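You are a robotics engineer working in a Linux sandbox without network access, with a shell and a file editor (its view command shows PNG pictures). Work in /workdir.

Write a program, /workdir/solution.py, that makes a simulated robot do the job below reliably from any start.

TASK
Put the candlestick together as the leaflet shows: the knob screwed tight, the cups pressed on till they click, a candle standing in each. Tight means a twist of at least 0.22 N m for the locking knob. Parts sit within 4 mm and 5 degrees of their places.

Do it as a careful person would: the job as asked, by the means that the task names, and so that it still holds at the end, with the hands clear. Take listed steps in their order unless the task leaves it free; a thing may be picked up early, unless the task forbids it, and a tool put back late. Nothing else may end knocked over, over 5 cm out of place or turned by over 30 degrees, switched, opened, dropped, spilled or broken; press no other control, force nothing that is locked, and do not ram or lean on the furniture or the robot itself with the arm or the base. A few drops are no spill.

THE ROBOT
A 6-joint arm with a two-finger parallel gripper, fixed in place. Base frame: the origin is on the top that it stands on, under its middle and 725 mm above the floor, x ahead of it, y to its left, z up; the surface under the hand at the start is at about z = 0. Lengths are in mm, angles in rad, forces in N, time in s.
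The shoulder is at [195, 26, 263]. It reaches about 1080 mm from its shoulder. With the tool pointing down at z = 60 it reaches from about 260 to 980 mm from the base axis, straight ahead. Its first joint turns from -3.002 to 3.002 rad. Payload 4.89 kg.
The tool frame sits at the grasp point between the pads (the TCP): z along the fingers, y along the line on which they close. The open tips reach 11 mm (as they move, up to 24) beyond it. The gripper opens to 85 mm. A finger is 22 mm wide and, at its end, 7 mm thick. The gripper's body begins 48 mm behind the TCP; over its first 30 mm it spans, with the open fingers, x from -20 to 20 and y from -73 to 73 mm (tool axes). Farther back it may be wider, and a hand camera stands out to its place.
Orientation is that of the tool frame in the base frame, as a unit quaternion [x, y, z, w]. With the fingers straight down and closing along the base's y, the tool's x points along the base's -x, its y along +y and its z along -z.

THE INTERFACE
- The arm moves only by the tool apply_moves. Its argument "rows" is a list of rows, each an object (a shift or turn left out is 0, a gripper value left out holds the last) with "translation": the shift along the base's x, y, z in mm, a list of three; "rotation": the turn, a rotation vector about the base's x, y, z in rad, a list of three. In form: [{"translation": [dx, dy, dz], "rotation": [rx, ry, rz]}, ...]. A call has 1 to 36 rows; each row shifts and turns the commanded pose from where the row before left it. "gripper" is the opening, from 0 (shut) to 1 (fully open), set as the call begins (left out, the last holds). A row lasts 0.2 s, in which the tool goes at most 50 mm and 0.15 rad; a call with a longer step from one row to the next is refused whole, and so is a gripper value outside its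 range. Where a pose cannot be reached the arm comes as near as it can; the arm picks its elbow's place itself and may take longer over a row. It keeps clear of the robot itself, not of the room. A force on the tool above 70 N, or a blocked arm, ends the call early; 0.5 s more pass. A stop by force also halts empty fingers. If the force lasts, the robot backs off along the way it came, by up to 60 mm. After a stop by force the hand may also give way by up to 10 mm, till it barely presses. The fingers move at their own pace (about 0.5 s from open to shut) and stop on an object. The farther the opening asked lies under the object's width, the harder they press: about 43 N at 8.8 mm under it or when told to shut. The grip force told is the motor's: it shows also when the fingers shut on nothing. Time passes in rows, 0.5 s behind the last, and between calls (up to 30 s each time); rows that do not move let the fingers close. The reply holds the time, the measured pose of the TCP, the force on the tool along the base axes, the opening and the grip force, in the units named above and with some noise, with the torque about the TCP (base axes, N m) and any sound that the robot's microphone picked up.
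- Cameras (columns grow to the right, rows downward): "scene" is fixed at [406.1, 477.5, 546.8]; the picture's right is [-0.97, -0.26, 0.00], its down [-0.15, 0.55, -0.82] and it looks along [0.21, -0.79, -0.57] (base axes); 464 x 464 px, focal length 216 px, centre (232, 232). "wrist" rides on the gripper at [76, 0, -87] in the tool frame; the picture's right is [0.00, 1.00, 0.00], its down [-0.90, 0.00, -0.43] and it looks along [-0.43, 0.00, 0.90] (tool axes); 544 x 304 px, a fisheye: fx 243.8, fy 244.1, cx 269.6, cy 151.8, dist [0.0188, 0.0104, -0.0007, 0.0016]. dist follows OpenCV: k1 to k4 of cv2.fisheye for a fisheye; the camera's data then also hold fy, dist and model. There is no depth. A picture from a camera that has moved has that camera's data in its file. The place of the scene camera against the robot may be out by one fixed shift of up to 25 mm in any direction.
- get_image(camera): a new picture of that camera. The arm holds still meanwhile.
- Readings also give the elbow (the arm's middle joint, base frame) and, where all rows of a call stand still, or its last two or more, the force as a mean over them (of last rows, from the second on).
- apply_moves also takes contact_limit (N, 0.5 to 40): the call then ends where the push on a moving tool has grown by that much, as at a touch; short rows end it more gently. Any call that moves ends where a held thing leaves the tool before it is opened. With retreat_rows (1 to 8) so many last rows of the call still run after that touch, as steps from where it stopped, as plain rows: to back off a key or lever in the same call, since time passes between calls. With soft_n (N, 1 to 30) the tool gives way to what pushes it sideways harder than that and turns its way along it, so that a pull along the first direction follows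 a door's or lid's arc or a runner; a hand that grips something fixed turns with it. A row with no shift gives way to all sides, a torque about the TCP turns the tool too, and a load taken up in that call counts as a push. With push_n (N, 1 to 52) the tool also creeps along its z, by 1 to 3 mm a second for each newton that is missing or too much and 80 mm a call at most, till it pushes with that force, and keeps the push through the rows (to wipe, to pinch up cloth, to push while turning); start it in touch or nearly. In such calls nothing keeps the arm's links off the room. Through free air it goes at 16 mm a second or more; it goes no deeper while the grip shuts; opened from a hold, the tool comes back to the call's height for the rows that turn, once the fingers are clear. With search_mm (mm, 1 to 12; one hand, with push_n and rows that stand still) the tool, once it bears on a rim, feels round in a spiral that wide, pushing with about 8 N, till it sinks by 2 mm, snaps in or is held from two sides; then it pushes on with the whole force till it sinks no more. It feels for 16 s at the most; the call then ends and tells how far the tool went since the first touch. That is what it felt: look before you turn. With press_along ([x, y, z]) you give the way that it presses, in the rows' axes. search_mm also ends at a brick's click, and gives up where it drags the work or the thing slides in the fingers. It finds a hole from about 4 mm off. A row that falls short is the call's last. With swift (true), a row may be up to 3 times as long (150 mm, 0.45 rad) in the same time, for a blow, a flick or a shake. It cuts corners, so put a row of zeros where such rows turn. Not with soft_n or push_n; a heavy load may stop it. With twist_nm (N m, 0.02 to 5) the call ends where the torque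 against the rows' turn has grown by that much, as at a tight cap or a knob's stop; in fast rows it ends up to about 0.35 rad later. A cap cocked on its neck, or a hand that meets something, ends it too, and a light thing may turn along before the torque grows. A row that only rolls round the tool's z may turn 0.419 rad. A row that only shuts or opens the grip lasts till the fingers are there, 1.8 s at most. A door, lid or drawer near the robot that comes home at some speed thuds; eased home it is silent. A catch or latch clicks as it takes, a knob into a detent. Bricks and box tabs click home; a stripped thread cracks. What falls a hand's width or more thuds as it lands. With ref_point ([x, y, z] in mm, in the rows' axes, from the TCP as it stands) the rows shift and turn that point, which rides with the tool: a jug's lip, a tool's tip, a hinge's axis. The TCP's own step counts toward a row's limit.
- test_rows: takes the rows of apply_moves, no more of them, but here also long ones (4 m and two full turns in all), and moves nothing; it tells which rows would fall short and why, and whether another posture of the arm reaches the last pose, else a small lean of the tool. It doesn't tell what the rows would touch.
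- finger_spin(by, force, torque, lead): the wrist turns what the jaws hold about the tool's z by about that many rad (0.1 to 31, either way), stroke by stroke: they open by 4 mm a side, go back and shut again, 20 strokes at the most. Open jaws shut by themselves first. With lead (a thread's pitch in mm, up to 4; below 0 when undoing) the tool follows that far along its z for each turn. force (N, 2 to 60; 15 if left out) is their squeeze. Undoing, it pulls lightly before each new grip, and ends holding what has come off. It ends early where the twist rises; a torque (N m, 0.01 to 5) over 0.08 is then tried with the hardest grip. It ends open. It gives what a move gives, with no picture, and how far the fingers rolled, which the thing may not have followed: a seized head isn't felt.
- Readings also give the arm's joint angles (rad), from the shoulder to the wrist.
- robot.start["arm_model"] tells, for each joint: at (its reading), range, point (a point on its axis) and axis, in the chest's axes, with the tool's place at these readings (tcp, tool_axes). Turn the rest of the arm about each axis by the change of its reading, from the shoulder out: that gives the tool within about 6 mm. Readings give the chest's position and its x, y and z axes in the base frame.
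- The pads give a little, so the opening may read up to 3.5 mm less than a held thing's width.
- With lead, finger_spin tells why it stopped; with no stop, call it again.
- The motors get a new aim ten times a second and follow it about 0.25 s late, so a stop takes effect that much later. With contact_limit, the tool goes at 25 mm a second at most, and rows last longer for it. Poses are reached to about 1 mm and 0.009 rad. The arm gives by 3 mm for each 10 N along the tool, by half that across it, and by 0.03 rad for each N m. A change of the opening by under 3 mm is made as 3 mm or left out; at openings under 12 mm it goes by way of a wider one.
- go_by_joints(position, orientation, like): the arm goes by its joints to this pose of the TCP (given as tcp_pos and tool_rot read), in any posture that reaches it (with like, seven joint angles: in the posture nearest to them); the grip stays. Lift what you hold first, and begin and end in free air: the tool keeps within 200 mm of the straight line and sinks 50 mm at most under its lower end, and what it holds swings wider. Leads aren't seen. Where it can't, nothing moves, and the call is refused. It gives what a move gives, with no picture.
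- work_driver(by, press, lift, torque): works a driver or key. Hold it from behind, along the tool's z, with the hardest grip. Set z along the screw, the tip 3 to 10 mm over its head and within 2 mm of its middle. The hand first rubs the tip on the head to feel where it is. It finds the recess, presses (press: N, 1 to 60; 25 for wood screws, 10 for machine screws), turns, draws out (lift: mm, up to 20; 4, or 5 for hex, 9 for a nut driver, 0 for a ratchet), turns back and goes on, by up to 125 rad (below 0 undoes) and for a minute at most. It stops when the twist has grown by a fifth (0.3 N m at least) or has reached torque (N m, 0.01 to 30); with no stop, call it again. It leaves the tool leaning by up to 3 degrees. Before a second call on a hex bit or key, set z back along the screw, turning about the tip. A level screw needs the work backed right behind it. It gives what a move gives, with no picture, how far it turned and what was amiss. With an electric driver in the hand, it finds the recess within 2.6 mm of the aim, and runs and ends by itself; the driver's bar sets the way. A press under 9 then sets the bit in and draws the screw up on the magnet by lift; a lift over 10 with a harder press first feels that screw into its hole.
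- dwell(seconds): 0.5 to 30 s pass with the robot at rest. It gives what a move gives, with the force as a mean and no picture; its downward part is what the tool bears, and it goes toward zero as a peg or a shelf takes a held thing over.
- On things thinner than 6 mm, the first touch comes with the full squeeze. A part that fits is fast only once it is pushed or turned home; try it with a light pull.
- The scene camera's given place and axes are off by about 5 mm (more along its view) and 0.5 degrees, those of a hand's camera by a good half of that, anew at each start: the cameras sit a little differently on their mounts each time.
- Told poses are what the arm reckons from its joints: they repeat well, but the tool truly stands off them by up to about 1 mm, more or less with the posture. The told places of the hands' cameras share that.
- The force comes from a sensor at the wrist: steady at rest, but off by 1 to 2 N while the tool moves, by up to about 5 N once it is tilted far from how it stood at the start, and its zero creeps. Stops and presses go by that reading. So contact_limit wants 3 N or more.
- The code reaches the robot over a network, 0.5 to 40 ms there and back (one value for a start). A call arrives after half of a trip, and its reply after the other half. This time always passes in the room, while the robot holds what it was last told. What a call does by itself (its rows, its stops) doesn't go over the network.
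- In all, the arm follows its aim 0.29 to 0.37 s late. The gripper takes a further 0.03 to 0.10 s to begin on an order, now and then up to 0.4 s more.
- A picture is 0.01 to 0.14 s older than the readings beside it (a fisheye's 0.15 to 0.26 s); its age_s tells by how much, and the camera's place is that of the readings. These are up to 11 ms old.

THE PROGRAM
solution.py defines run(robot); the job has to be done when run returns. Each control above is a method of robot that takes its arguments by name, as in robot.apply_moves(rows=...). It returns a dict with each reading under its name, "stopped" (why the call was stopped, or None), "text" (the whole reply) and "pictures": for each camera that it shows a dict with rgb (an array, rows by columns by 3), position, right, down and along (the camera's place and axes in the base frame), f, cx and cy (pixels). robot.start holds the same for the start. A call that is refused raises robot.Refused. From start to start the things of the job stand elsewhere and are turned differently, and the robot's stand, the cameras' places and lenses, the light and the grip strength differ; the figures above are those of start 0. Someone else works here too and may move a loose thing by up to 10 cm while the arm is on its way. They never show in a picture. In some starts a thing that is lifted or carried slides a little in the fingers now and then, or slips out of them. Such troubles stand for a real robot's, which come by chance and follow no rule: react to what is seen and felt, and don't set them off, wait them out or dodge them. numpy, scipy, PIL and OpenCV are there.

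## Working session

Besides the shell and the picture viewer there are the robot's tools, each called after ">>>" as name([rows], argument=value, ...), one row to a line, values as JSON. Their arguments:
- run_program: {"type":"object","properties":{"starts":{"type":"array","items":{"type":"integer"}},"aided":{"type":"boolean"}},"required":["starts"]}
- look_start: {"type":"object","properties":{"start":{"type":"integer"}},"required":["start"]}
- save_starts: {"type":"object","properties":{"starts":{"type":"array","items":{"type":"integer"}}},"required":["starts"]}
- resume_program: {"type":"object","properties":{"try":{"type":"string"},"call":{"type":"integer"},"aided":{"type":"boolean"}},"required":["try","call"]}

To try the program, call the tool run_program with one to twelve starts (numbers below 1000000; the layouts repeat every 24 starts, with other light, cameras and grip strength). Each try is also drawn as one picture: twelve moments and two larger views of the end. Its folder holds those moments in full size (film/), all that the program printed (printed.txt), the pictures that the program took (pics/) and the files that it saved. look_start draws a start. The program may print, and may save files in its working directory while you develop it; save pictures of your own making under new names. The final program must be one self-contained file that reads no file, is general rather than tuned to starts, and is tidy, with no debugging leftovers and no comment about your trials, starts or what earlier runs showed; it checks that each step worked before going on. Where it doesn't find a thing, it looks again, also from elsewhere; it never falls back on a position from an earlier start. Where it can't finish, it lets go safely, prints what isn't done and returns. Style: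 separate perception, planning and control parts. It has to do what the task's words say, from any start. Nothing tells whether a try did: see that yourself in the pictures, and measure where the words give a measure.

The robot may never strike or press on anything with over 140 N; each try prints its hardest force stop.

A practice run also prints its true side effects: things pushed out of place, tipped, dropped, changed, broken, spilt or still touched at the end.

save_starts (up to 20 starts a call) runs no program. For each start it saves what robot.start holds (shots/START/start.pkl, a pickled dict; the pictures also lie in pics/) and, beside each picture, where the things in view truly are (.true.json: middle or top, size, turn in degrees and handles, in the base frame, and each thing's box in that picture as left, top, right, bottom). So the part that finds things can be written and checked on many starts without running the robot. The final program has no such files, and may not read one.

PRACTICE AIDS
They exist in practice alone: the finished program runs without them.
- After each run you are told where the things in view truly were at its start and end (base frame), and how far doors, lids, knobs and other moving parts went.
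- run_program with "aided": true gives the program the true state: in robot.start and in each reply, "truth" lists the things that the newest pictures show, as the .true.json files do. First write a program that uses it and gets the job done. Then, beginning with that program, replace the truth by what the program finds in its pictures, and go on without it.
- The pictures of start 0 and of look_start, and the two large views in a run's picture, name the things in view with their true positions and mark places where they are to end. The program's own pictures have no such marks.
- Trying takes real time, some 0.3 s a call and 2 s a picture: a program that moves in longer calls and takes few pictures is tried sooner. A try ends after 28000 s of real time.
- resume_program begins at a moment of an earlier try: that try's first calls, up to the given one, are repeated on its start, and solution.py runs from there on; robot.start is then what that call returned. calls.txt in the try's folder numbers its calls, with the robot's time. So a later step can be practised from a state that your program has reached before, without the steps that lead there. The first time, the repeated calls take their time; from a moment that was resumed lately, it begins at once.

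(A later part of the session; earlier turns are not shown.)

```bash
cd /workdir; cat src/g_*.py src/h_*.py
```

```text
# ======================================================================================
# Planning: the arm's reach and its ways through the air
# ======================================================================================

SHOULDER = np.array([60.0, 0.0, 263.0])
UPPER_ARM, FOREARM, WRIST_LINK, TOOL_LENGTH = 425.0, 392.0, 100.0, 242.0
WRIST_SIDE, WRIST_WIDTH = 134.0, 127.0      # tool and forearm lie in two planes beside the first axis
ROLL_LIMIT = 3.0
REARING_LIMIT = 190.0       # how far the elbow may lean back: a wall may stand close behind the robot
SWING_LIMIT = -1.86         # beyond this the forearm meets the robot's mast
TOOL_DOWN = np.diag([-1.0, 1.0, -1.0])


class Posture:
    """How the arm stands for each of the given tool poses."""

    def __init__(self, poses):
        axis = poses[..., :3, 2]
        self.wrist = poses[..., :3, 3] - TOOL_LENGTH * axis
        self.swing = self.swing_for(self.wrist)
        ahead = np.stack([np.cos(self.swing), np.sin(self.swing), 0 * self.swing], axis=-1)
        left = np.cross(UP, ahead)
        link = unit(np.cross(axis, left))
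        self.pitch = np.arctan2(-link[..., 2], (link * ahead).sum(-1))
        self.bank = np.arcsin(np.clip((axis * left).sum(-1), -1, 1))
        self.roll = np.arctan2((poses[..., :3, 1] * link).sum(-1), -(poses[..., :3, 0] * link).sum(-1))
        middle = self.wrist - WRIST_LINK * link
        self.housings = np.stack([self.wrist, middle, middle - WRIST_WIDTH * left], axis=-2)
        forward, rise = ((middle - SHOULDER) * ahead).sum(-1), middle[..., 2] - SHOULDER[2]
        self.span = np.hypot(forward, rise)
        cosine = (UPPER_ARM ** 2 + self.span ** 2 - FOREARM ** 2) / (2 * UPPER_ARM * self.span)
        self.rearing = -UPPER_ARM * np.cos(np.arctan2(rise, forward) + np.arccos(np.clip(cosine, -1, 1)))
        self.radius = np.linalg.norm((self.wrist - SHOULDER)[..., :2], axis=-1)
        self.reachable = ((self.span < UPPER_ARM + FOREARM - 6) & (self.span > 135) & (self.radius > WRIST_SIDE + 40)
                          & (np.abs(self.roll) < ROLL_LIMIT) & (np.abs(self.bank) < 1.15)
                          & (self.rearing < REARING_LIMIT) & (self.swing > SWING_LIMIT))
        self.easy = self.reachable & (self.rearing < REARING_LIMIT - 70) & (self.swing > SWING_LIMIT + 0.04)

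    @staticmethod
    def swing_for(wrist):
        offset = wrist - SHOULDER
        radius = np.maximum(np.hypot(offset[..., 0], offset[..., 1]), WRIST_SIDE)
        return np.arctan2(offset[..., 1], offset[..., 0]) - np.arcsin(WRIST_SIDE / radius)


def glide(start, goal, step=48.0):
    """Tool poses, a row apart, on a line that bends round the robot and turns the wrist evenly."""
    ends = Posture(np.array([start, goal]))
    share = np.linspace(0, 1, 200)[:, None]
    wrist = (1 - share) * ends.wrist[0] + share * ends.wrist[1]
    outward = (wrist - SHOULDER) * [1, 1, 0]
    lack = np.minimum((1 - share) * ends.radius[0] + share * ends.radius[1], 430) - np.linalg.norm(outward, axis=1, keepdims=True)
    wrist += unit(outward) * np.maximum(lack, 0)
    angles = np.c_[ends.pitch, ends.bank, -ends.roll]
    rotations = (Rotation.from_rotvec(Posture.swing_for(wrist)[:, None] * UP)
                 * Rotation.from_euler('YXZ', (1 - share) * angles[0] + share * angles[1]))
    axes = rotations.as_matrix() @ TOOL_DOWN
    places = wrist + TOOL_LENGTH * axes[:, :, 2]
    effort = np.r_[0, np.cumsum(np.maximum(np.linalg.norm(np.diff(places, axis=0), axis=1) / step,
                                           (rotations[1:] * rotations[:-1].inv()).magnitude() / 0.14))]
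    marks = np.linspace(0, effort[-1], int(effort[-1] * 1.06) + 2)[1:-1]
    return [frame(axes[k], places[k]) for k in np.searchsorted(effort, marks)] + [goal]


# ======================================================================================
# Planning: room for the hand, routes, viewpoints, grips and placings
# ======================================================================================

SPARE = 18.0          # how much wider than a part the fingers open
STANDOFF = 70.0       # how far behind a grip the hand stops to look
SHOVE = 60.0          # how far a part that cannot be gripped is shoved
HEADROOM = 105.0      # nothing that stands loose on the table is higher


@lru_cache(maxsize=None)
def hand_balls(width):
    """Balls (x, y, z, radius) in the tool's frame that fill the hand; the far ones are oversize."""
    half, tip = width / 2, tip_reach(width)
    finger = [(x * PAD_HALF, half + y, tip, 0.0) for x in (-1, 1) for y in (0, 7)]
    for back in (4, 10, 17, 24, 31):
        radius = 3.3 + 0.1 * back
        finger += [(x * (PAD_HALF - radius), half + radius, tip - back, radius) for x in (-1, 0, 1)]
    finger += [(0, half + 14, tip - 52, 19), (0, 0.6 * half + 32, tip - 75, 23), (0, 50, -80, 26), (0, 18, -68, 24)]
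    body = [(0, 0, -112, 48), (0, 0, -155, 48), (0, 0, -200, 52), (76, 0, -90, 28), (60, 0, -118, 32), (-50, 0, -100, 33)]
    return np.vstack([finger, np.array(finger) * [1, -1, 1, 1], body])


def part_balls(shape, pose):
    points = carry(pose, shape.filling(7))
    return np.c_[points, np.full(len(points), 3.5)]


def clearance(poses, balls, solids, floor=0.0):
    """For each tool pose: the least gap, up to 40, from the balls and the wrist to the solids and a floor."""
    poses = np.asarray(poses).reshape(-1, 4, 4)
    centres = np.einsum('nij,bj->nbi', poses[:, :3, :3], balls[:, :3]) + poses[:, None, :3, 3]
    centres = np.concatenate([centres, Posture(poses).housings], axis=1)
    radii = np.broadcast_to(np.r_[balls[:, 3], [68.0] * 3], centres.shape[:2])
    gaps = np.minimum(centres[..., 2] - radii - floor, 40.0)
    for shape, pose in solids:
        near = np.linalg.norm(centres - carry(pose, shape.middle), axis=-1) < shape.reach + radii + 40
        gaps[near] = np.minimum(gaps[near], shape.distance(carry(inverse(pose), centres[near])) - radii[near])
    return gaps.min(axis=1)


def backed(poses, back, lift=0.0):
    """Tool poses drawn back along their own axis and lifted."""
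    poses = np.array(poses)
    poses[..., :3, 3] += lift * UP - back * poses[..., :3, 2]
    return poses


def working_room(poses, width, lift, solids):
    """For each pose: the least gap as the open hand comes or goes along its axis, and as the shut one rises."""
    stations = ([(width + SPARE, back, 0) for back in np.linspace(0, STANDOFF, 6)]
                + [(width, 0, share * lift) for share in (0, 0.5, 1)])
    gaps = np.full(len(poses), np.inf)
    for opening, back, rise in stations:
        free = gaps > 0
        gaps[free] = np.minimum(gaps[free], clearance(backed(poses[free], back, rise), hand_balls(round(opening)), solids))
    return gaps


def line(*corners, step=12.0):
    """Closely spaced poses on the straight lines through the given ones."""
    poses = [corners[0]]
    for start, goal in zip(corners, corners[1:]):
        shift, vector = goal[:3, 3] - start[:3, 3], turn_vector(goal[:3, :3] @ start[:3, :3].T)
        count = int(max(norm(shift), 150 * norm(vector)) / step) + 1
        poses += [shifted(turned(start, vector * k / count), shift * k / count) for k in range(1, count + 1)]
    return poses


def within_reach(pose):
    """The pose, moved towards the middle of the arm's range as far as need be."""
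    outward = unit((pose[:3, 3] - SHOULDER) * [1, 1, 0])
    inward = outward * np.sign(500 - norm((pose[:3, 3] - SHOULDER)[:2]))
    steps = sorted(product(range(0, 400, 10), range(0, 300, 20)), key=norm)
    options = np.array([shifted(pose, radial * inward + sideways * np.cross(UP, outward)) for radial, sideways in steps])
    return options[Posture(options).easy.argmax()]


def climb(pose, lift):
    """Poses that rise from this one by so much, straight up for as long as the arm can."""
    if lift <= 0:
        return [pose]
    straight = np.array([shifted(pose, rise * UP) for rise in np.r_[np.arange(0, lift, 10), lift]])
    reachable = Posture(straight).reachable
    if reachable.all():
        return [pose, straight[-1]]
    return [pose, straight[max(reachable.argmin() - 1, 0)], within_reach(straight[-1])]


def plan_route(start, goal, balls, solids):
    """Tool poses that lead to the goal: up, across above everything, and down; None if there is no way."""
    def room(poses, floor=0.0):
        return clearance(poses, balls, solids, floor).min()

    def way_up(pose, height):
        for back in (0, 50, 110):
            drawn = backed(pose, back)
            poses = [pose] * bool(back) + climb(drawn, height - (carry(drawn, balls[:, :3])[:, 2] - balls[:, 3]).min())
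            if (not back or Posture(drawn).reachable) and room(line(*poses)) > least:
                return poses
        return None

    at_ends = room([start, goal]) - 0.5
    least = min(2.0, at_ends)
    direct = line(start, goal)
    if len(direct) < 7 and room(direct) > least:
        return [goal]
    options = []
    for height in (135, 170, 210, 250, 300, 360):
        up, down = way_up(start, height), way_up(goal, height)
        across = up and down and glide(up[-1], down[-1])
        if across and Posture(np.array(across)).reachable[2:].all():
            options.append((room(up[-1:] + across, HEADROOM), up[1:] + across + down[-2::-1] * (len(down) > 1)))
            if options[-1][0] > 25:
                break
    gap, route = max(options, key=lambda option: option[0], default=(-np.inf, None))
    return route if gap > min(8.0, at_ends) else None


def viewpoint(target, heading, lean, distance):
    """The tool pose that has the target in the middle of the picture."""
    camera = frame(pointing_down(heading, lean)) @ CAMERA_MOUNT
    return frame(pointing_down(heading, lean), target - distance * camera[:3, 2] - camera[:3, 3])


def overhang(world, poses):
    """How far the hand or the wrist comes over the edge of the known table, where a wall may stand."""
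    points = np.concatenate([Posture(poses).housings, (poses @ CAMERA_MOUNT)[..., None, :3, 3]], axis=-2)
    return np.maximum(world.airspace.distance(points[..., 0], points[..., 1]).max(-1) + 50, 0)


def plan_viewpoints(world, target, heading, lean, distance, balls, floor):
    """Free viewpoints with a clear sight of the target, those nearest to the wished one first."""
    solids = world.solids()
    changes = sorted(product(np.arange(-3, 3.1, 0.4) + 0.2, (0, -0.25, 0.25, -0.5, 0.5), (0, 40, 90, 160)),
                     key=lambda change: abs(change[0]) + 2.5 * abs(change[1]) + change[2] / 100)
    poses = np.array([viewpoint(target, heading + a, lean + b, distance + c) for a, b, c in changes])
    poses = poses[Posture(poses).easy]
    poses = poses[(clearance(poses, balls, solids) > 26) & (clearance(poses, balls, [], floor) > 10)]
    blocking = [(shape, pose) for shape, pose in solids if shape.distance(carry(inverse(pose), target[None]))[0] > 12]
    eyes = (poses @ CAMERA_MOUNT)[:, None, :3, 3]
    rays = eyes + np.linspace(0, 0.92, 30)[:, None] * (target - eyes)
    blocked = np.any([shape.distance(carry(inverse(pose), rays)).min(axis=1) < 2 for shape, pose in blocking], axis=0)
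    return list(poses[np.argsort(overhang(world, poses) + 15 * blocked, kind='stable')])


def strain(world, poses, here):
    """A cost for nearing the arm's limits or the table's edge, and for rolling the wrist far from where it is."""
    posture = Posture(poses)
    return (2 * np.abs(posture.roll - Posture(here).roll) + 12 * ramp(np.abs(posture.roll), 2.6, ROLL_LIMIT)
            + 12 * ramp(posture.span, 770, 811) + 12 * ramp(posture.radius, 260, 175)
            + 12 * ramp(posture.rearing, 40, REARING_LIMIT) + 12 * ramp(posture.swing, SWING_LIMIT + 0.1, SWING_LIMIT)
            + 0.15 * overhang(world, poses))


def crowding(gaps):
    return np.where(gaps < 0.8, np.inf, 25 * ramp(gaps, 2.2, 0.8) + 10 * ramp(gaps, 12, 0))


@dataclass
class Placing:
    cost: float
    tool: np.ndarray      # the tool as it lets go
    hover: float          # from how far above it comes down
    index: int = None     # the seat, or None on the table

    @property
    def way(self):
        return [backed(self.tool, 0, self.hover), self.tool, backed(self.tool, STANDOFF)]


def rank_placings(world, targets, extra, held, width, hover, here, indices):
    """Placings that bring the held part to the target poses, best first."""
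    poses = np.array(targets) @ inverse(held)
    usable = np.flatnonzero(Posture(poses).reachable & Posture(backed(poses, 0, hover)).reachable
                            & Posture(backed(poses, STANDOFF)).reachable & (poses[:, 2, 2] < -0.3))
    poses = poses[usable]
    gaps = working_room(poses, width, hover, world.solids())
    costs = np.asarray(extra)[usable] + crowding(gaps) + strain(world, poses, here)
    return [Placing(costs[k], poses[k], hover, indices[usable[k]]) for k in np.argsort(costs) if np.isfinite(costs[k])]


def plan_mounts(world, kind, held, width, here, taken=None):
    """Ways to bring a part, held at this pose in the tool's frame, to a free seat."""
    if angle_between(held[:3, 2], -UP) > kind.most_lean:
        return []
    spins = [0.0] if kind.shape.period else np.arange(0, 6.28, deg(15))
    indices, targets = zip(*[(index, world.seat(kind, index) @ upright(0, 0, 0, spin))
                             for index in world.free_seats(kind) for spin in spins])
    tools = np.array(targets) @ inverse(held)
    extra = np.zeros(len(targets))
    for part in world.loose:      # a seat over a part that is still to be fetched is better filled late
        if part.kind is kind and part is not taken and not kind.shape.period:
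            extra += 40 * ramp(np.linalg.norm((np.array(targets)[:, :3, 3] - part.middle)[:, :2], axis=1), 130, 50)
    if kind is CUPS:      # the camera should see the arm from its side
        askew = [wrap(bearing(-tool[:3, 0]) - bearing(world.seat(kind, k)[:3, 0])) for k, tool in zip(indices, tools)]
        extra += 14 * np.abs(np.abs(askew) - deg(60))
    if kind is KNOBS:     # the wrist should have room for a first turn
        extra += 30 * ramp(Posture(tools).roll, -0.5, 0.5)
    return rank_placings(world, targets, extra, held, width, kind.hover, here, indices)


def free_places(world, count=6):
    """Places among the things on the table where it is bare and in easy reach."""
    chart = world.chart
    bare = cv2.blur(chart.layer('table', 0), (15, 15))[::6, ::6]
    places = np.stack([chart.X[::6, ::6], chart.Y[::6, ::6], np.full(bare.shape, 8.0)], axis=-1)[bare > 0.3]
    tools = np.array([frame(pointing_down(yaw), place + 60 * UP) for place, yaw in zip(places, Posture.swing_for(places))])
    posture = Posture(tools.reshape(-1, 4, 4))
    handy = posture.easy & (posture.swing > SWING_LIMIT + 0.15) & (clearance(tools, hand_balls(50), world.surroundings()) > 15)
    gaps = np.min([shape.distance(carry(inverse(pose), places)) for shape, pose in world.solids()], axis=0)
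    from_foot, from_shoulder = (np.linalg.norm((places - point)[:, :2], axis=1) for point in (world.foot[:3, 3], SHOULDER))
    merits = (np.minimum(gaps, 130) + 100 * bare[bare > 0.3] - 2 * np.maximum(220 - from_foot, 0)
              - 0.5 * np.maximum(from_foot - 300, 0) - 0.5 * np.maximum(np.abs(from_shoulder - 540) - 100, 0))
    chosen = []
    for k in np.argsort(-merits):
        if len(chosen) < count and handy[k] and gaps[k] > 60 and all(norm(places[k] - other) > 70 for other in chosen):
            chosen.append(places[k])
    return chosen


def plan_put_downs(world, kind, held, width, here, places, former_tilt):
    """Ways to stand a held part on the table or to lay it there, if possible with less tilt than it had."""
    jaws = bearing(held[1, :3])
    tilts = {0.0: 0.0} | {tilt: 50 + 20 * tilt + 150 * (tilt > former_tilt - deg(20))
                          for tilt in kind.rests if not kind.shape.period}
    options = [(3 * rank + tilts[tilt], resting(kind.shape, place, yaw, tilt, spin=side - jaws))
               for (rank, place), tilt, yaw in product(enumerate(places), tilts, np.arange(0, 6.28, deg(30)))
               for side in ((0, np.pi) if tilt else (0,))]
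    if not options:
        return []
    extra, targets = zip(*options)
    return rank_placings(world, targets, extra, held, width, 50.0, here, [None] * len(targets))


@dataclass
class Pick:
    cost: float
    grip: Grip
    tool: np.ndarray      # the tool as it grips
    lift: float           # how far the part has to rise before it is free

    @property
    def way(self):
        return [backed(self.tool, STANDOFF), self.tool, backed(self.tool, 0, self.lift), backed(self.tool, 40, self.lift)]


def plan_picks(world, part, here, ignored=()):
    """Ways to grip a loose part from which it can be mounted, or else put down better; best first."""
    kind, solids = part.kind, world.solids(part, *ignored)
    underside = kind.shape.underside(part.pose)
    lift = max(32.0, kind.entry + 6) if underside > 45 else 32.0 if underside > 3 else 8.0
    picks = []
    for width in {grip.width for grip in kind.grips}:
        choice = [grip for grip in kind.grips if grip.width == width]
        poses = part.pose @ np.array([grip.pose for grip in choice])
        usable = np.flatnonzero((poses[:, 2, 2] < -0.45) & (np.abs(poses[:, 2, 1]) < 0.5) & Posture(poses).reachable
                                & Posture(backed(poses, STANDOFF)).reachable & Posture(backed(poses, 40, lift)).reachable)
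        poses = poses[usable]
        gaps = np.minimum(working_room(poses, width, lift, solids),
                          clearance(backed(poses, 40, lift), hand_balls(round(width)), solids))
        costs = crowding(gaps) + strain(world, poses, here) + 40 * np.abs(poses[:, 2, 1])
        picks += [Pick(cost + choice[k].cost, choice[k], pose, lift)
                  for k, pose, cost in zip(usable, poses, costs) if np.isfinite(cost)]
    places, onward, best = None, {}, np.inf
    for pick in sorted(picks, key=lambda pick: pick.cost):
        grip = pick.grip
        if grip.family not in onward and pick.cost < best + 30:
            held = inverse(grip.pose)
            placings, detour = plan_mounts(world, kind, held, grip.width, pick.tool, part), 0.0
            if not placings:
                places = places or free_places(world)
                placings = plan_put_downs(world, kind, held, grip.width, pick.tool, places, tilt_of(part.pose))
                detour = 60.0
            onward[grip.family] = detour + placings[0].cost if placings else np.inf
        pick.cost += onward.get(grip.family, np.inf)
        best = min(best, pick.cost)
    return sorted((pick for pick in picks if np.isfinite(pick.cost)), key=lambda pick: pick.cost)


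def plan_shoves(world, part, here):
    """Ways (above, behind, through, up) for the shut fingers to shove a part out into the open; best first."""
    solids, balls, places = world.solids(part), hand_balls(0), free_places(world)
    body, ways, costs = carry(part.pose, part.kind.shape.filling(4)), [], []
    hands = np.array([frame(pointing_down(deg(heading), lean))
                      for heading, lean in product(range(0, 360, 30), (0, 0.3, -0.3, 0.6, -0.6, 0.9, -0.9))])
    hands = backed(hands, tip_reach(0))
    lowest = np.array([(carry(pose, balls[:, :3])[:, 2] - balls[:, 3]).min() for pose in hands])
    hands[:, 2, 3] += part.kind.shape.underside(part.pose) + 4 - lowest
    for ahead in map(level, deg(np.arange(0, 360, 15))):
        gaps = [min(shape.distance(carry(inverse(pose), body + distance * ahead)).min() for shape, pose in solids)
                for distance in np.linspace(0, SHOVE, 6)]
        if min(gaps) < min(gaps[0], 0) - 1.5 or not places:
            continue
        in_line = np.abs((body - part.middle) @ np.cross(UP, ahead)) < 14
        rear = ((body[in_line] - part.middle) @ ahead).min()
        behind, through = hands.copy(), hands.copy()
        behind[:, :2, 3] += (part.middle + (rear - 20) * ahead)[:2]
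        through[:, :2, 3] += (part.middle + (rear - 10 + SHOVE) * ahead)[:2]
        options = np.stack([backed(behind, STANDOFF), behind, through, backed(through, STANDOFF)], axis=1)
        options = options[Posture(options).reachable.all(axis=1)]
        room = np.full(len(options), np.inf)
        for leg, share in product(range(3), np.linspace(0, 1, 5)):
            poses = (1 - share) * options[room > 0, leg] + share * options[room > 0, leg + 1]
            room[room > 0] = np.minimum(room[room > 0], clearance(poses, balls, solids + [part.solid] * (leg == 0)))
        gain = min(gaps[-1], 50) - 0.15 * min(norm(part.middle + SHOVE * ahead - place) for place in places)
        ways += list(options)
        costs += list(crowding(room) + strain(world, options[:, 1], here) + 20 * (1 + options[:, 1, 2, 2]) - 2 * gain)
    return [list(ways[k]) for k in np.argsort(costs) if np.isfinite(costs[k])]


def aligned(tool, held, target, round_part):
    """The tool pose nearest to this one that puts the held part at the target."""
    if not round_part:
        return target @ inverse(held)
    part = tool @ held
    part = turned(part, unit(np.cross(part[:3, 2], target[:3, 2])) * angle_between(part[:3, 2], target[:3, 2]))
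    return frame(part[:3, :3], target[:3, 3]) @ inverse(held)
```

```bash
cd /workdir; cat src/i_*.py src/j_*.py
```

```text
# ======================================================================================
# Control: the hand
# ======================================================================================

STILL = {'translation': [0.0, 0.0, 0.0]}
FULL_OPENING, LOOKING_OPENING = 85.0, 14.0
GIVE = np.array([0.15, 0.15, 0.3])      # mm that the arm gives for each N


class Setback(Exception):
    """A step did not work, and may be tried again."""


class Hindered(Setback):
    """A move through what seemed free air fell short."""


class Lost(Setback):
    """A part has gone from the fingers or from its place, and has to be looked for."""

    def __init__(self, part, how):
        super().__init__(f'a {part.kind.name} {how}')
        self.part = part


def rows_through(poses, step=49.5, angle=0.148):
    """Rows that lead from the first pose through the others in straight lines."""
    rows = []
    for start, goal in zip(poses, poses[1:]):
        shift = goal[:3, 3] - start[:3, 3]
        vector = turn_vector(goal[:3, :3] @ start[:3, :3].T)
        count = int(max(1, np.ceil(norm(shift) / step), np.ceil(norm(vector) / angle)))
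        rows += [{'translation': (shift / count).tolist(), 'rotation': (vector / count).tolist()}] * count
    return rows


class Hand:
    """The robot's hand: moves to absolute poses, grips, feels, listens and takes pictures."""

    def __init__(self, robot, world):
        self.robot, self.world = robot, world
        self.reading = robot.start
        self.optics = Optics()
        self.settled = False
        self.held = None            # the held part, with its pose in the tool's frame
        self.held_width = 0.0
        self.free_force = np.zeros(3)
        self.clicked = False
        self.barred = []            # poses on the way to which the arm met something

    @property
    def pose(self):
        return frame(Rotation.from_quat(self.reading['tool_rot']).as_matrix(), self.reading['tcp_pos'])

    @property
    def width(self):
        return float(self.reading['grip_width'])

    @property
    def load(self):
        """The force on the tool beyond what it felt in free air."""
        return np.array(self.reading['force'], float) - self.free_force

    def balls(self, opening=None):
        widths = {round(self.width), round(self.width if opening is None else opening)}
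        return np.vstack([hand_balls(width) for width in widths] + ([part_balls(*self.held.solid)] if self.held else []))

    def call(self, name, **arguments):
        self.reading = getattr(self.robot, name)(**arguments)
        self.settled = False
        self.clicked |= bool(re.search(r'heard:.*(snap|click)', self.reading['text']))
        if self.held and (self.width < self.held_width - 6 or 'left the tool' in (self.reading['stopped'] or '')):
            part, self.held = Part(self.held.kind, self.pose @ self.held.pose, sure=False), None
            raise Lost(part, 'slipped out of the fingers')
        return self.reading['stopped']

    def run(self, rows, opening=None, **options):
        """Run rows; tells why they were cut short, if so."""
        if opening is not None:
            options['gripper'] = float(np.clip(opening / FULL_OPENING, 0, 1))
        for first in range(0, len(rows), 36):
            if self.call('apply_moves', rows=rows[first:first + 36], **options):
                return self.reading['stopped']
        self.settled = rows[-2:] == [STILL] * 2
        return None

    def move(self, *goals, step=49.5, settle=0, opening=None):
        """Go through free air, by way of the poses."""
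        stopped = self.run(rows_through([self.pose, *goals], step) + [STILL] * settle, opening)
        if stopped and self.held:
            self.run([STILL] * 2)
        if stopped or goals and norm(self.pose[:3, 3] - goals[-1][:3, 3]) > (5 if settle else 15):
            raise Hindered(f'a move fell short ({stopped})')

    def feel(self, *goals, limit, step=5.0):
        """Go gently by way of the poses, or until the push has grown by the limit."""
        return self.run(rows_through([self.pose, *goals], step), contact_limit=limit)

    def relieve(self):
        """Give way to what the tool presses on."""
        for _ in range(3):
            if norm(self.load) > 4:
                self.run([{'translation': (GIVE * self.load).tolist()}, STILL])

    def open_to(self, opening):
        self.held = None
        self.move(settle=2, opening=opening)

    def close_on(self, width):
        """Grip firmly; False if what is between the pads has another width."""
        self.move(settle=3, opening=max(width - 12, 0))
        return abs(self.width - width) < 0.1 * width + 1

    def can_follow(self, poses):
        thinned = poses[:-6:len(poses) // 28 + 1] + poses[-6:]
        return not self.robot.test_rows(rows=rows_through([self.pose, *thinned], 1000, 3)).get('would fall short')

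    def travel(self, ways, opening=None):
        """Go to the first pose of the first way that can be followed to its end; tells which."""
        balls, solids = self.balls(opening), self.world.solids()
        untried = [number for number, way in enumerate(ways) if not any(alike(way[0], pose, 60) for pose in self.barred)]
        for number in untried[:40]:
            first, *rest = ways[number]
            route = plan_route(self.pose, first, balls, solids)
            if route and self.can_follow(route + rest):
                try:
                    self.move(*route, settle=2, opening=opening)
                except Hindered:
                    self.barred.append(first)
                    raise
                self.free_force = np.array(self.reading['force'], float)
                return number
            note('no way', number, route is not None)  #DEV
        raise Setback('there is no free way for the arm')

    def look(self):
        if not self.settled:
            self.move(settle=2)
        return View(self.robot.get_image(camera='wrist')['pictures']['wrist'], self.optics, self.width)


# ======================================================================================
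# Control: looking for things
# ======================================================================================

def facing(point):
    """The camera's heading over a point when the wrist is not rolled."""
    return float(Posture.swing_for(point))


class Scout:
    """Takes the camera to where things can be seen, and keeps the world up to date."""

    def __init__(self, hand, world):
        self.hand, self.world = hand, world
        self.misses = []        # (kind, place) where a close look showed no such part

    def view(self, target, heading, lean, distance, floor=HEADROOM):
        """A picture of the target from the wished viewpoint or the nearest free one."""
        hand = self.hand
        opening = None if hand.held else LOOKING_OPENING
        poses = plan_viewpoints(self.world, target, heading, lean, distance, hand.balls(opening), floor)
        hand.travel([[pose] for pose in poses], opening)
        view = hand.look()
        if hand.held:
            view.own_parts.append((hand.held.kind.shape, view.tool @ hand.held.pose))
        return view

    def overview(self, place, heading):
        """A picture of the table round a place, from high up."""
        offset = (place - SHOULDER) * [1, 1, 0]
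        target = SHOULDER * [1, 1, 0] + unit(offset) * np.clip(norm(offset), 330, 700)
        return self.view(target, heading + np.pi * (abs(wrap(heading - facing(target))) > 2.2), -0.3, 420)

    def views_round(self, target, distance, twist=0.0, floor=HEADROOM):
        """Three pictures of the target, from different sides."""
        sides = [(-1.6, -0.3), (0.0, 0.35), (1.6, 0.0)][::1 if Posture(self.hand.pose).roll > 0 else -1]
        return [self.view(target, facing(target) + side + twist, lean, distance, floor) for side, lean in sides]

    def lookouts(self):
        """Places all round the work, to look at when something is missing."""
        home = bearing((self.hand.pose if self.world.foot is None else self.world.foot)[:3, 3] - SHOULDER)
        return [SHOULDER + radius * level(home + swing)
                for swing in (0, 0.6, -0.6, 1.2, -1.2) for radius in (380, 700) if abs(home + swing) < 2.1]

    def survey(self):
        """Find the leaflet and the foot, calibrate the camera on the foot, and find the parts."""
        hand, world, start = self.hand, self.world, self.hand.pose[:3, 3]
        pictures = hand.robot.start['pictures']
        first = [View(pictures['scene'], Optics()), View(pictures['wrist'], hand.optics, hand.width)]
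        views = []
        for side in (0.75, -0.75):
            pose = within_reach(frame(pointing_down(facing(start) + side, -0.15), (*start[:2], 400)))
            hand.move(*glide(hand.pose, pose), settle=2, opening=LOOKING_OPENING)
            views.append(hand.look())
        hand.optics.learn_cast(views, start)
        first[0].optics.learn_cast(first[:1], start)
        leaflet = find_leaflet(Chart(first + views, STAND))
        note('leaflet', leaflet is not None and (leaflet[:2, 3], np.degrees(bearing(leaflet[:3, 0]))))  #DEV
        if leaflet is not None:
            world.fixtures.update({LEAFLET: leaflet, WALL: leaflet})
        world.widen_airspace(Chart(first + views, world.surroundings()).bare_table())
        views += self.find_foot(first + views, self.calibrate)
        chart = Chart(views, world.surroundings() + world.candlestick())
        racks = [carry(pose, kind.shape.middle) for kind in (CANDLES, ARMS)
                 for _, pose in chart.spot(kind.shape, height=kind.raised, least=0.1)[:1]]
        heading = bearing(racks[0] - racks[-1]) + np.pi / 2 if racks else facing(start)
        places = racks[:1] + [world.foot[:3, 3]] + racks[1:]
        views += [self.overview(place + 80 * unit((start - place) * [1, 1, 0]), heading) for place in places]
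        self.take_stock(views)

    def calibrate(self, guess):
        views = self.views_round(guess[:3, 3] + 90 * UP, 170)
        self.hand.optics.error = np.eye(4)
        return calibrate_on_foot(views, guess), views

    def find_foot(self, views, measure):
        """Spot the foot in these views or in new ones, and measure it from close by; gives the close views."""
        world, tried = self.world, []
        for place in self.lookouts():
            spots = [pose for _, pose in Chart(views, world.surroundings()).spot(FOOT.plate, least=0.12)
                     if 200 < norm((pose[:3, 3] - SHOULDER)[:2]) < 850 and all(norm(pose[:3, 3] - p) > 15 for p in tried)]
            if spots:
                tried.append(spots[0][:3, 3])
                fit, close = measure(spots[0])
                note('foot', tried[-1], fit.quality, fit.pose[:3, 3], self.hand.optics.error[:3, 3])  #DEV
                if fit.quality > SURE:
                    world.move_foot(fit.pose)
                    return close
                views = views + close
            views = views + [self.overview(place, facing(place) + 0.8)]
        raise Setback('the foot was not found')

    def find_foot_again(self):
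        """Find the foot after it has been moved."""
        world, former = self.world, self.world.foot
        top = max(carry(pose, shape.corners)[:, 2].max() for shape, pose in world.candlestick())

        def measure(guess):
            guess = frame(former[:3, :3], guess[:3, 3])
            views = self.views_round(guess[:3, 3] + 90 * UP, top + 120, floor=top)
            return fit_foot(views, guess, [(kind.shape, guess @ pose) for (kind, _), pose in world.mounted.items()]), views

        centre = former[:3, 3]
        self.find_foot([self.view(centre, facing(centre) + side, -0.3, 450, top) for side in (0.8, -0.8)], measure)

    def take_stock(self, views, fallen=None):
        """Find the loose parts anew; those of one kind may have fallen over."""
        world = self.world
        world.chart = chart = Chart(views, world.surroundings() + world.candlestick())
        world.widen_airspace(chart.bare_table())
        world.loose = []
        for kind in (ARMS, CANDLES, KNOBS, CUPS):
            def ruled_out(place):
                return sum(other is kind and norm((place - missed)[:2]) < 25 for other, missed in self.misses) > 1

            count = len(world.free_seats(kind))
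            parts = spot_parts(chart, kind, count, ruled_out, kind is fallen) if count else []
            world.loose += sorted(parts, key=lambda part: norm(part.middle - world.foot[:3, 3]))
            if parts and kind.holder:
                pose = spot_near(chart, kind.holder, [part.middle for part in parts], 500 if kind is CUPS else 100, 0.3)
                if pose is not None:
                    world.holders[kind.holder] = pose
            if kind is CANDLES:
                chart.cover([part.solid for part in parts if part.sure])
        mug = spot_near(chart, MUG, [world.foot[:3, 3]], 900, 0.2)
        if mug is not None:
            world.fixtures[MUG] = mug

    def search(self, kind, near=None):
        """Look over the table again for parts of a kind, first round a given place."""
        if near is not None and self.search_seats(kind, near, 60):
            return
        world, places = self.world, [] if near is None else [near]
        for place in [part.middle for part in world.loose] + [world.foot[:3, 3]]:
            if all(norm((place - other)[:2]) > 190 for other in places):
                places.append(place)
        views = [self.overview(places[0], facing(places[0]) - 0.9)]
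        views += [self.overview(place, facing(place) + 0.9) for place in places]
        further = self.lookouts()
        while True:
            self.take_stock(views, kind)
            if any(part.kind is kind for part in world.loose):
                return
            if not further:
                if self.search_seats(kind, world.foot[:3, 3], np.inf):
                    return
                raise Setback(f'no loose {kind.name} was found')
            views += [self.overview(place, facing(place) + side) for place, side in zip(further, (0.7, -0.7))]
            further = further[2:]

    def search_seats(self, kind, near, reach):
        """Look whether a part has come to rest on a free seat near a place."""
        for index in self.world.free_seats(kind):
            part = Part(kind, self.world.seat(kind, index), sure=False)
            if norm((part.middle - near)[:2]) < reach:
                self.world.loose.insert(0, part)
                if self.examine(part):
                    return True
        return False

    def examine(self, part):
        """Look at a loose part from three sides to learn how it lies; False, and forget it, if it is not there."""
        world, kind = self.world, part.kind
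        views = self.views_round(part.middle, 230, twist=0.8 * (len(self.misses) % 2))
        for shape, pose in world.holders.items():
            if shape.distance(carry(inverse(pose), part.middle[None]))[0] < 60:
                fit = best_fit(shape, [pose], views, [6, 6, 0.1, 0, 0, 0.06], [other.solid for other in world.loose])
                note('holder', fit.quality, fit.pose[:3, 3] - pose[:3, 3])  #DEV
                world.holders[shape] = fit.pose if fit.quality > 0.3 else pose
        fit = fit_anyhow(kind, part.pose, views, world.solids(part))
        note('examined', kind.name, fit.quality, carry(fit.pose, kind.shape.middle), np.degrees(tilt_of(fit.pose)))  #DEV
        twin = any(other is not part and overlap(other.solid, (kind.shape, fit.pose)) > 0.5 for other in world.loose)
        if fit.quality < SURE or twin:
            self.misses.append((kind, part.middle))
            world.loose.remove(part)
            return False
        standing = tilt_of(fit.pose) < deg(4) and kind.shape.underside(fit.pose) < 20
        pose = straightened(fit.pose, carry(fit.pose, kind.shape.middle)) if standing else fit.pose
        part.pose, part.sure = levelled(kind.shape, pose), True
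        return True

    def confirm(self, kind, index, views):
        """Check that a mounted part sits at its seat; if not, it counts as loose again."""
        world = self.world
        seat = world.placed(kind, index)[1]
        fit = fit_in_place(kind.shape, seat, views, world.candlestick((kind, index)))
        note('confirm', kind.name, index, fit.quality, (inverse(seat) @ fit.pose)[:3, 3], np.degrees(tilt_of(fit.pose)))  #DEV
        if fit.quality > SURE and sits_at(kind.shape, fit.pose, seat):
            return True
        self.find_foot_again()
        seat = world.placed(kind, index)[1]
        part, was = Part(kind, seat, sure=False), world.mounted.pop((kind, index))
        world.loose.insert(0, part)
        if self.examine(part) and sits_at(kind.shape, part.pose, seat):
            world.loose.remove(part)
            world.mounted[kind, index] = was
        return (kind, index) in world.mounted
```

```bash
cd /workdir; cat src/k_*.py; cat dev/harness.py dev/drop.py
```

```text
# ======================================================================================
# Control: the job
# ======================================================================================

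THREAD_PITCH = 1.25
TIGHT = 0.3             # N m, with some to spare over the 0.22 asked
MOST_SETBACKS = 9       # for each kind of part


class Job:
    """Mounts the parts one by one, in the leaflet's order."""

    def __init__(self, robot):
        self.world = World()
        self.hand = Hand(robot, self.world)
        self.scout = Scout(self.hand, self.world)
        self.failed_grips = []

    def run(self):
        self.scout.survey()
        for kind in KINDS:
            self.mount_all(kind)
        self.inspect()

    def mount_all(self, kind):
        hand, setbacks, lost = self.hand, 0, None
        while self.world.free_seats(kind):
            try:
                if not hand.held:
                    if lost or not self.parts(kind):
                        missing, lost = lost, None
                        self.scout.search(missing.kind if missing else kind, missing and missing.middle)
                        continue
                    self.fetch(self.parts(kind)[0])
                if not (hand.held and hand.held.kind is kind and self.mount()):
                    setbacks += 0.4
                    if hand.held:
                        self.put_down()
            except (Setback, hand.robot.Refused) as setback:
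                print(f'{setback}; trying again')
                note('SETBACK', setback)  #DEV
                setbacks += 1
                if isinstance(setback, Lost):
                    lost = setback.part
                self.recover()
            if setbacks > MOST_SETBACKS:
                raise Setback(f'too much went wrong with the {kind.name}s')

    def parts(self, kind):
        return [part for part in self.world.loose if part.kind is kind]

    def recover(self):
        """Come clear of whatever the hand is in."""
        hand = self.hand
        hand.relieve()
        if not hand.held:
            hand.open_to(min(hand.width + 12, 55))
        if hand.pose[2, 3] < 200:
            lift = 25 * bool(hand.held)
            hand.feel(backed(hand.pose, 0, lift), limit=15)
            hand.feel(backed(hand.pose, 50), limit=15)

    def fetch(self, part):
        """Take a loose part in hand; if it is hemmed in, take a neighbour instead or shove it clear."""
        hand, world = self.hand, self.world
        if self.pick(part):
            return
        near = world.neighbours(part, 150)
        shoves = [] if near and plan_picks(world, part, hand.pose, near) else plan_shoves(world, part, hand.pose)
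        note('hemmed in', len(near), len(shoves))  #DEV
        if shoves:
            self.shove(part, shoves)
        elif not any(self.pick(other) for other in near):
            world.loose.append(world.loose.pop(world.loose.index(part)))
            part.sure = False
            raise Setback(f'there is no way to grip a {part.kind.name}')

    def shove(self, part, ways):
        hand = self.hand
        above, behind, through, _ = ways[hand.travel(ways, opening=0)]
        part.sure = False
        if not hand.feel(behind, limit=6):
            hand.feel(through, limit=7)
            shift = (hand.pose[:3, 3] - behind[:3, 3]) * [1, 1, 0]
            part.pose = shifted(part.pose, unit(shift) * max(norm(shift) - 10, 0))
            note('shoved', shift)  #DEV
            hand.move(shifted(hand.pose, -4 * unit(shift)))
        hand.feel(backed(hand.pose, STANDOFF), limit=15)

    def pick(self, part):
        """Take a loose part in hand; False if there is no way to grip it."""
        hand, world, kind = self.hand, self.world, part.kind
        examined = False
        for _ in range(5):
            if not part.sure:
                examined = True
                if not self.scout.examine(part):
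                    raise Lost(part, 'is not where it was')
            picks = [pick for pick in plan_picks(world, part, hand.pose)
                     if sum(alike(pick.tool, tool, 8) for tool in self.failed_grips) < 2]
            if not picks and examined:
                return False
            if not picks:
                part.sure = False
                continue
            pick = picks[hand.travel([pick.way for pick in picks], picks[0].grip.width + SPARE)]
            fit = fit_resting(kind, part.pose, [hand.look()], world.solids(part))
            moved = carry(fit.pose, kind.shape.middle) - part.middle
            note('pick', kind.name, pick.grip.family, round(pick.cost), fit.quality, moved, part.middle)  #DEV
            if fit.quality < SURE and not (examined and fit.quality > 0.3):
                part.sure = False
                continue
            if fit.quality >= SURE:
                part.pose = fit.pose if kind.shape.period or tilt_of(part.pose) > 0.3 else shifted(part.pose, moved)
            if norm(moved) < 6 or fit.quality < SURE:
                self.grip(part, pick)
                return True
        raise Setback(f'a {kind.name} could not be seen well')

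    def grip(self, part, pick):
        hand, tool = self.hand, part.pose @ pick.grip.pose
        self.failed_grips.append(tool)
        part.sure = False
        if abs(hand.width - pick.grip.width - SPARE) > 3:
            hand.open_to(pick.grip.width + SPARE)
        hand.feel(backed(tool, STANDOFF - 15), tool, limit=7)
        note('at grip', hand.pose[:3, 3] - tool[:3, 3])  #DEV
        if norm(hand.pose[:3, 3] - tool[:3, 3]) > 3.5:
            raise Setback(f'the fingers met something on their way to a {part.kind.name}')
        if not hand.close_on(pick.grip.width):
            raise Setback(f'the grip on a {part.kind.name} is {hand.width:.0f} mm wide')
        self.failed_grips.pop()
        self.world.loose.remove(part)
        held = inverse(pick.grip.pose)
        held[:3, 3] += (tool[:3, 3] - hand.pose[:3, 3]) @ tool[:3, :3] * [1, 0, 1]
        hand.held, hand.held_width = Part(part.kind, held), hand.width
        hand.move(backed(hand.pose, 0, pick.lift), backed(hand.pose, 40, pick.lift), step=16)

    def measure_held(self, view):
        held = self.hand.held
        fit = fit_held(held, view, [])
        note('held', held.kind.name, fit.quality, carry(fit.pose, held.kind.shape.middle) - held.middle, np.degrees(turn_vector(fit.pose[:3, :3] @ held.pose[:3, :3].T)))  #DEV
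        if fit.quality > LIKELY:
            held.pose = fit.pose
        view.own_parts.append((held.kind.shape, view.tool @ held.pose))

    def measure_carrier(self, kind, index, view):
        """Measure what a part is to be mounted on; False if the whole candlestick may have moved."""
        world, place = self.world, (kind.carrier, index if kind.carrier else 0)
        shape, pose = world.placed(*place)
        fit = fit_in_place(shape, pose, [view], world.candlestick(place))
        note('carrier', index, fit.quality, (inverse(pose) @ fit.pose)[:3, 3], np.degrees(turn_vector(pose[:3, :3].T @ fit.pose[:3, :3])))  #DEV
        if fit.quality < LIKELY:
            return False
        if kind.carrier is None:
            world.foot = fit.pose
            return fit.quality > SURE
        former = world.seat(kind, index)
        world.mounted[place] = inverse(world.foot) @ fit.pose
        return fit.quality > SURE and alike(former, world.seat(kind, index), 4)

    def mount(self):
        """Mount the held part; False if that cannot be done in this grip."""
        hand, world, kind = self.hand, self.world, self.hand.held.kind
        foot_checked, tries = False, 0
        for _ in range(6):
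            placings = plan_mounts(world, kind, hand.held.pose, hand.held_width, hand.pose)
            if not placings or tries == 2:
                break
            placing = placings[hand.travel([placing.way for placing in placings])]
            view, planned = hand.look(), hand.held.pose
            self.measure_held(view)
            if not self.measure_carrier(kind, placing.index, view) and not foot_checked:
                foot_checked = True
                self.scout.find_foot_again()
                continue
            tool = aligned(placing.tool, hand.held.pose, world.seat(kind, placing.index), not kind.shape.period)
            if norm(tool[:3, 3] - placing.tool[:3, 3]) > 5 or angle_between(planned[:3, 2], hand.held.pose[:3, 2]) > deg(4):
                continue
            tries += 1
            seat = world.seat(kind, placing.index)
            if self.insert(kind, tool) and self.fasten(kind, seat):
                self.release(kind, placing.index, seat)
                return True
            hand.relieve()
            hand.move(backed(hand.pose, 0, tool[2, 3] + kind.hover - hand.pose[2, 3]), step=16)
        return False

    def insert(self, kind, tool):
        """Lower the held part onto its seat; where it meets the rim, try close beside. True if it is in."""
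        hand = self.hand

        def height():
            return hand.pose[2, 3] - tool[2, 3]

        hand.clicked = False
        for aim in [tool] + [shifted(tool, 2.4 * level(deg(angle))) for angle in (0, 180, 120, 300, 240, 60)]:
            hand.move(backed(aim, 0, kind.entry + 5), step=16, settle=1)
            touched = hand.feel(backed(aim, 0, -8), limit=5, step=4)
            note('insert', kind.name, height(), hand.pose[:2, 3] - tool[:2, 3], hand.load)  #DEV
            before = np.inf
            while kind.slack - 1.5 < height() < before - 1.5:
                before = height()
                hand.feel(backed(hand.pose, 0, -8 - before), limit=max(15 - hand.load[2], 5), step=2)
                note('pushed', height(), hand.pose[:2, 3] - tool[:2, 3], hand.load)  #DEV
                hand.relieve()
            if height() < kind.slack:
                return bool(touched) and height() > -7
            hand.move(backed(hand.pose, 0, kind.entry + 5 - height()))
        return False

    def fasten(self, kind, seat):
        """Make the inserted part fast; False if it is still loose in the fingers."""
        return self.screw(seat) if kind is KNOBS else self.press() if kind is CUPS else True

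    def release(self, kind, index, seat):
        """Let go of a mounted part; one that only its weight holds is then looked at."""
        hand, world = self.hand, self.world
        world.mounted[kind, index] = inverse(world.foot) @ seat
        hand.open_to(hand.held_width + SPARE)
        hand.move(backed(hand.pose, STANDOFF), step=25, settle=2)
        if kind in (ARMS, CANDLES) and not self.scout.confirm(kind, index, [hand.look()]):
            raise Setback(f'a {kind.name} does not sit right')

    def press(self):
        """Press the cup down, harder each time, until it clicks; if it does not, try it with a light pull."""
        hand = self.hand
        for force in (25, 31, 37):
            hand.feel(backed(hand.pose, 0, -GIVE[2] * force - 6), limit=force, step=1.5)
            hand.relieve()
            if hand.clicked:
                return True
        holds = hand.feel(backed(hand.pose, 0, 7), limit=6, step=1.5)
        hand.relieve()
        return bool(holds)

    def screw(self, seat):
        """Screw the knob on and tighten it; if it binds above its seat, take it off again."""
        hand, knob, width = self.hand, self.hand.held, self.hand.held_width
        self.run_down()
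        for _ in range(8):
            stopped = hand.call('finger_spin', by=12, force=20, torque=TIGHT, lead=THREAD_PITCH)
            height = (hand.pose @ knob.pose)[2, 3] - seat[2, 3]
            note('knob', height)  #DEV
            if stopped and 'torque asked' in stopped:
                if abs(height) < 4.5:
                    return True
                break
        for _ in range(3):
            if abs(hand.width - width) > 3:
                hand.call('finger_spin', by=-31, force=30, torque=2 * TIGHT, lead=-THREAD_PITCH)
        if abs(hand.width - width) > 3:
            self.world.loose.insert(0, Part(KNOBS, seat, sure=False))
            raise Setback('the knob did not go tight')
        hand.held = knob
        return False

    def run_down(self):
        """Turn the inserted knob in long strokes until it resists; ends with open fingers round it."""
        hand, lead = self.hand, THREAD_PITCH / (2 * np.pi)
        centre, height = (hand.pose @ hand.held.pose)[:3, 3], hand.pose[2, 3] - 2.4 * lead
        poses = [shifted(turned(hand.pose, -angle * UP, centre), -(lead * angle + min(angle, 1.0)) * UP)
                 for angle in np.arange(0, 2.5, 0.14)]
        resisted = hand.run(rows_through(poses), twist_nm=0.12)
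        for stroke in range(10):
            hand.open_to(hand.held_width + 12)
            if resisted:
                return
            tool = frame(pointing_down(facing(centre) + 2.65), (*centre[:2], height - 5.3 * lead * stroke))
            back = Posture(hand.pose).roll + 2.65
            hand.run(rows_through([turned(hand.pose, share * back * UP) for share in (0, 0.5, 1)], angle=0.41))
            hand.move(tool)
            resisted = not hand.close_on(hand.held_width) or hand.run(
                [{'translation': [0, 0, -0.41 * lead], 'rotation': [0, 0, -0.41]}] * 13, twist_nm=0.1)
        hand.open_to(hand.held_width + 12)

    def put_down(self):
        """Set the held part on the table, upright if possible, to grip it anew."""
        hand, world, kind = self.hand, self.world, self.hand.held.kind
        places = free_places(world)
        for attempt in range(3):
            planned = hand.held.pose
            placings = plan_put_downs(world, kind, planned, hand.held_width, hand.pose, places, np.inf)
            if not placings:
                raise Setback(f'there is no place to put a {kind.name} down')
            placing = placings[hand.travel([placing.way for placing in placings])]
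            self.measure_held(hand.look())
            if angle_between(planned[:3, 2], hand.held.pose[:3, 2]) < deg(5):
                break
        target = placing.tool @ planned
        tool = aligned(placing.tool, hand.held.pose, target, not kind.shape.period)
        hand.move(backed(tool, 0, 9), step=20, settle=1)
        hand.feel(backed(tool, 0, -4), limit=4, step=2)
        note('put down', kind.name, np.degrees(tilt_of(target)), hand.pose[:3, 3] - tool[:3, 3])  #DEV
        hand.open_to(hand.held_width + SPARE)
        world.loose.insert(0, Part(kind, levelled(kind.shape, target), sure=tilt_of(target) < 0.1))
        hand.move(backed(hand.pose, STANDOFF), step=20)

    def inspect(self):
        """Look at the finished candlestick, and put back any candle that does not stand in its cup."""
        world = self.world
        views = self.scout.views_round(world.foot[:3, 3] + 130 * UP, 330, floor=225)
        for index in range(len(CANDLES.seats)):
            self.scout.confirm(CANDLES, index, views)
        self.mount_all(CANDLES)

    def finish(self):
        """Let go of anything that is still held, and take the hand up and clear."""
        hand = self.hand
        if hand.held:
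            self.put_down()
        hand.travel([[within_reach(shifted(hand.pose, max(0.0, 330 - hand.pose[2, 3]) * UP))]])

    def left_to_do(self):
        return [f'{len(self.world.free_seats(kind))} {kind.name}(s)' for kind in KINDS if self.world.free_seats(kind)]


def run(robot):
    robot = spy(robot)  #DEV
    job = Job(robot)
    for step in (job.run, job.finish):
        try:
            step()
        except (Setback, robot.Refused) as setback:
            print(f'Stopped: {setback}.')
    left = job.left_to_do()
    print(f'Not mounted: {", ".join(left)}.' if left else 'The candlestick is put together.')
import pickle as _pk
np.set_printoptions(precision=2,suppress=True,linewidth=200)
class Spy:
    """dev only: logs calls and saves pictures"""
    def __init__(s,robot,verbose=True):
        s.r=robot; s.start=robot.start; s.Refused=robot.Refused; s.n=0; s.last=robot.start; s.truth=robot.start.get('truth'); s.verbose=verbose
        s.log=open('log.txt','w')
        _pk.dump(dict(robot.start),open('start.pkl','wb'))
    def __getattr__(s,name):
        def f(**kw):
            s.n+=1
            r=getattr(s.r,name)(**kw)
            if r.get('truth') is not None: s.truth=r['truth']
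            if name=='get_image':
                _pk.dump(dict(r['pictures'][kw['camera']],width=s.last['grip_width'],tcp=s.last['tcp_pos'],rot=s.last['tool_rot'],truth=r.get('truth')),open(f'v{s.n:03d}.pkl','wb'))
                s.log.write(f'[{s.n}] picture {kw["camera"]}\n')
            elif name=='test_rows': s.log.write(f'[{s.n}] test {r["text"]}\n')
            else:
                s.last=r
                skip=('time','tcp_pos','tool_rot','force:','torque','grip_','joint','elbow','chest')
                extra=' | '.join(l for l in r['text'].split('\n') if not l.startswith(skip))
                o={k:v for k,v in kw.items() if k!='rows'}
                s.log.write(f"[{s.n}] t={r['time']} {name} {len(kw.get('rows',[]))} {o} p={r['tcp_pos']} R={r['tool_rot']} q={r['joint angles'][:2]} F={r['force']} M={r['torque']} w={r['grip_width']} g={r['grip_force']} stopped={r['stopped']} {extra}\n")
            s.log.flush()
            return r
        return f
    def say(s,*a):
        s.log.write('   # '+' '.join(str(x) for x in a)+'\n'); s.log.flush()
    def things(s,name): return [t for t in s.truth if name in t['name']]
_SPY=[]
def spy(robot):
    _SPY.append(Spy(robot)); return _SPY[-1]
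def _fmt(x):
    if isinstance(x,(float,np.floating)): return f'{x:.2f}'
    if isinstance(x,np.ndarray): return '['+' '.join(f'{v:.1f}' for v in x.ravel())+']'
    if isinstance(x,(tuple,list)): return '('+' '.join(_fmt(v) for v in x)+')'
    return str(x)
def note(*a):
    if _SPY: _SPY[-1].say(*[_fmt(x) for x in a])

# dev only: lets parts fall now and then
MOST_SETBACKS=14
_rng=None
_move=Hand.move
def _dropping(self,*goals,**kw):
    global _rng
    if _rng is None: _rng=np.random.default_rng(int(abs(self.robot.start['tcp_pos'][0]*10+self.robot.start['pictures']['scene']['position'][0]*10)))
    h=self.held
    if h and kw.get('settle')==2 and goals and not getattr(h,'diced',0):
        h.diced=1
        if _rng.random()<DROP.get(h.kind.name,0):
            rows=rows_through([self.pose,*goals]); k=int(_rng.integers(0,6))
            if k: self.run(rows[:k])
            self.robot.apply_moves(rows=[STILL]*3,gripper=(self.width+15)/85)
            note('DROPPED',h.kind.name,self.pose[:3,3])
            self.run([STILL]*3,max(self.held_width-12,0))
    return _move(self,*goals,**kw)
Hand.move=_dropping
_ex=Scout.examine
def _examine(self,part):
    r=_ex(self,part); T=self.hand.robot.truth
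    if T:
        T=sorted([t for t in T if t['name'].endswith(part.kind.name)],key=lambda t:norm(np.array(t['centre'])-part.middle))[:1]
        note('truth',[(np.array(t['centre']),t['tilt']) for t in T])
    return r
Scout.examine=_examine
DROP={'arm':0.3,'knob':0.5,'cup':0.3,'candle':0.3}
```

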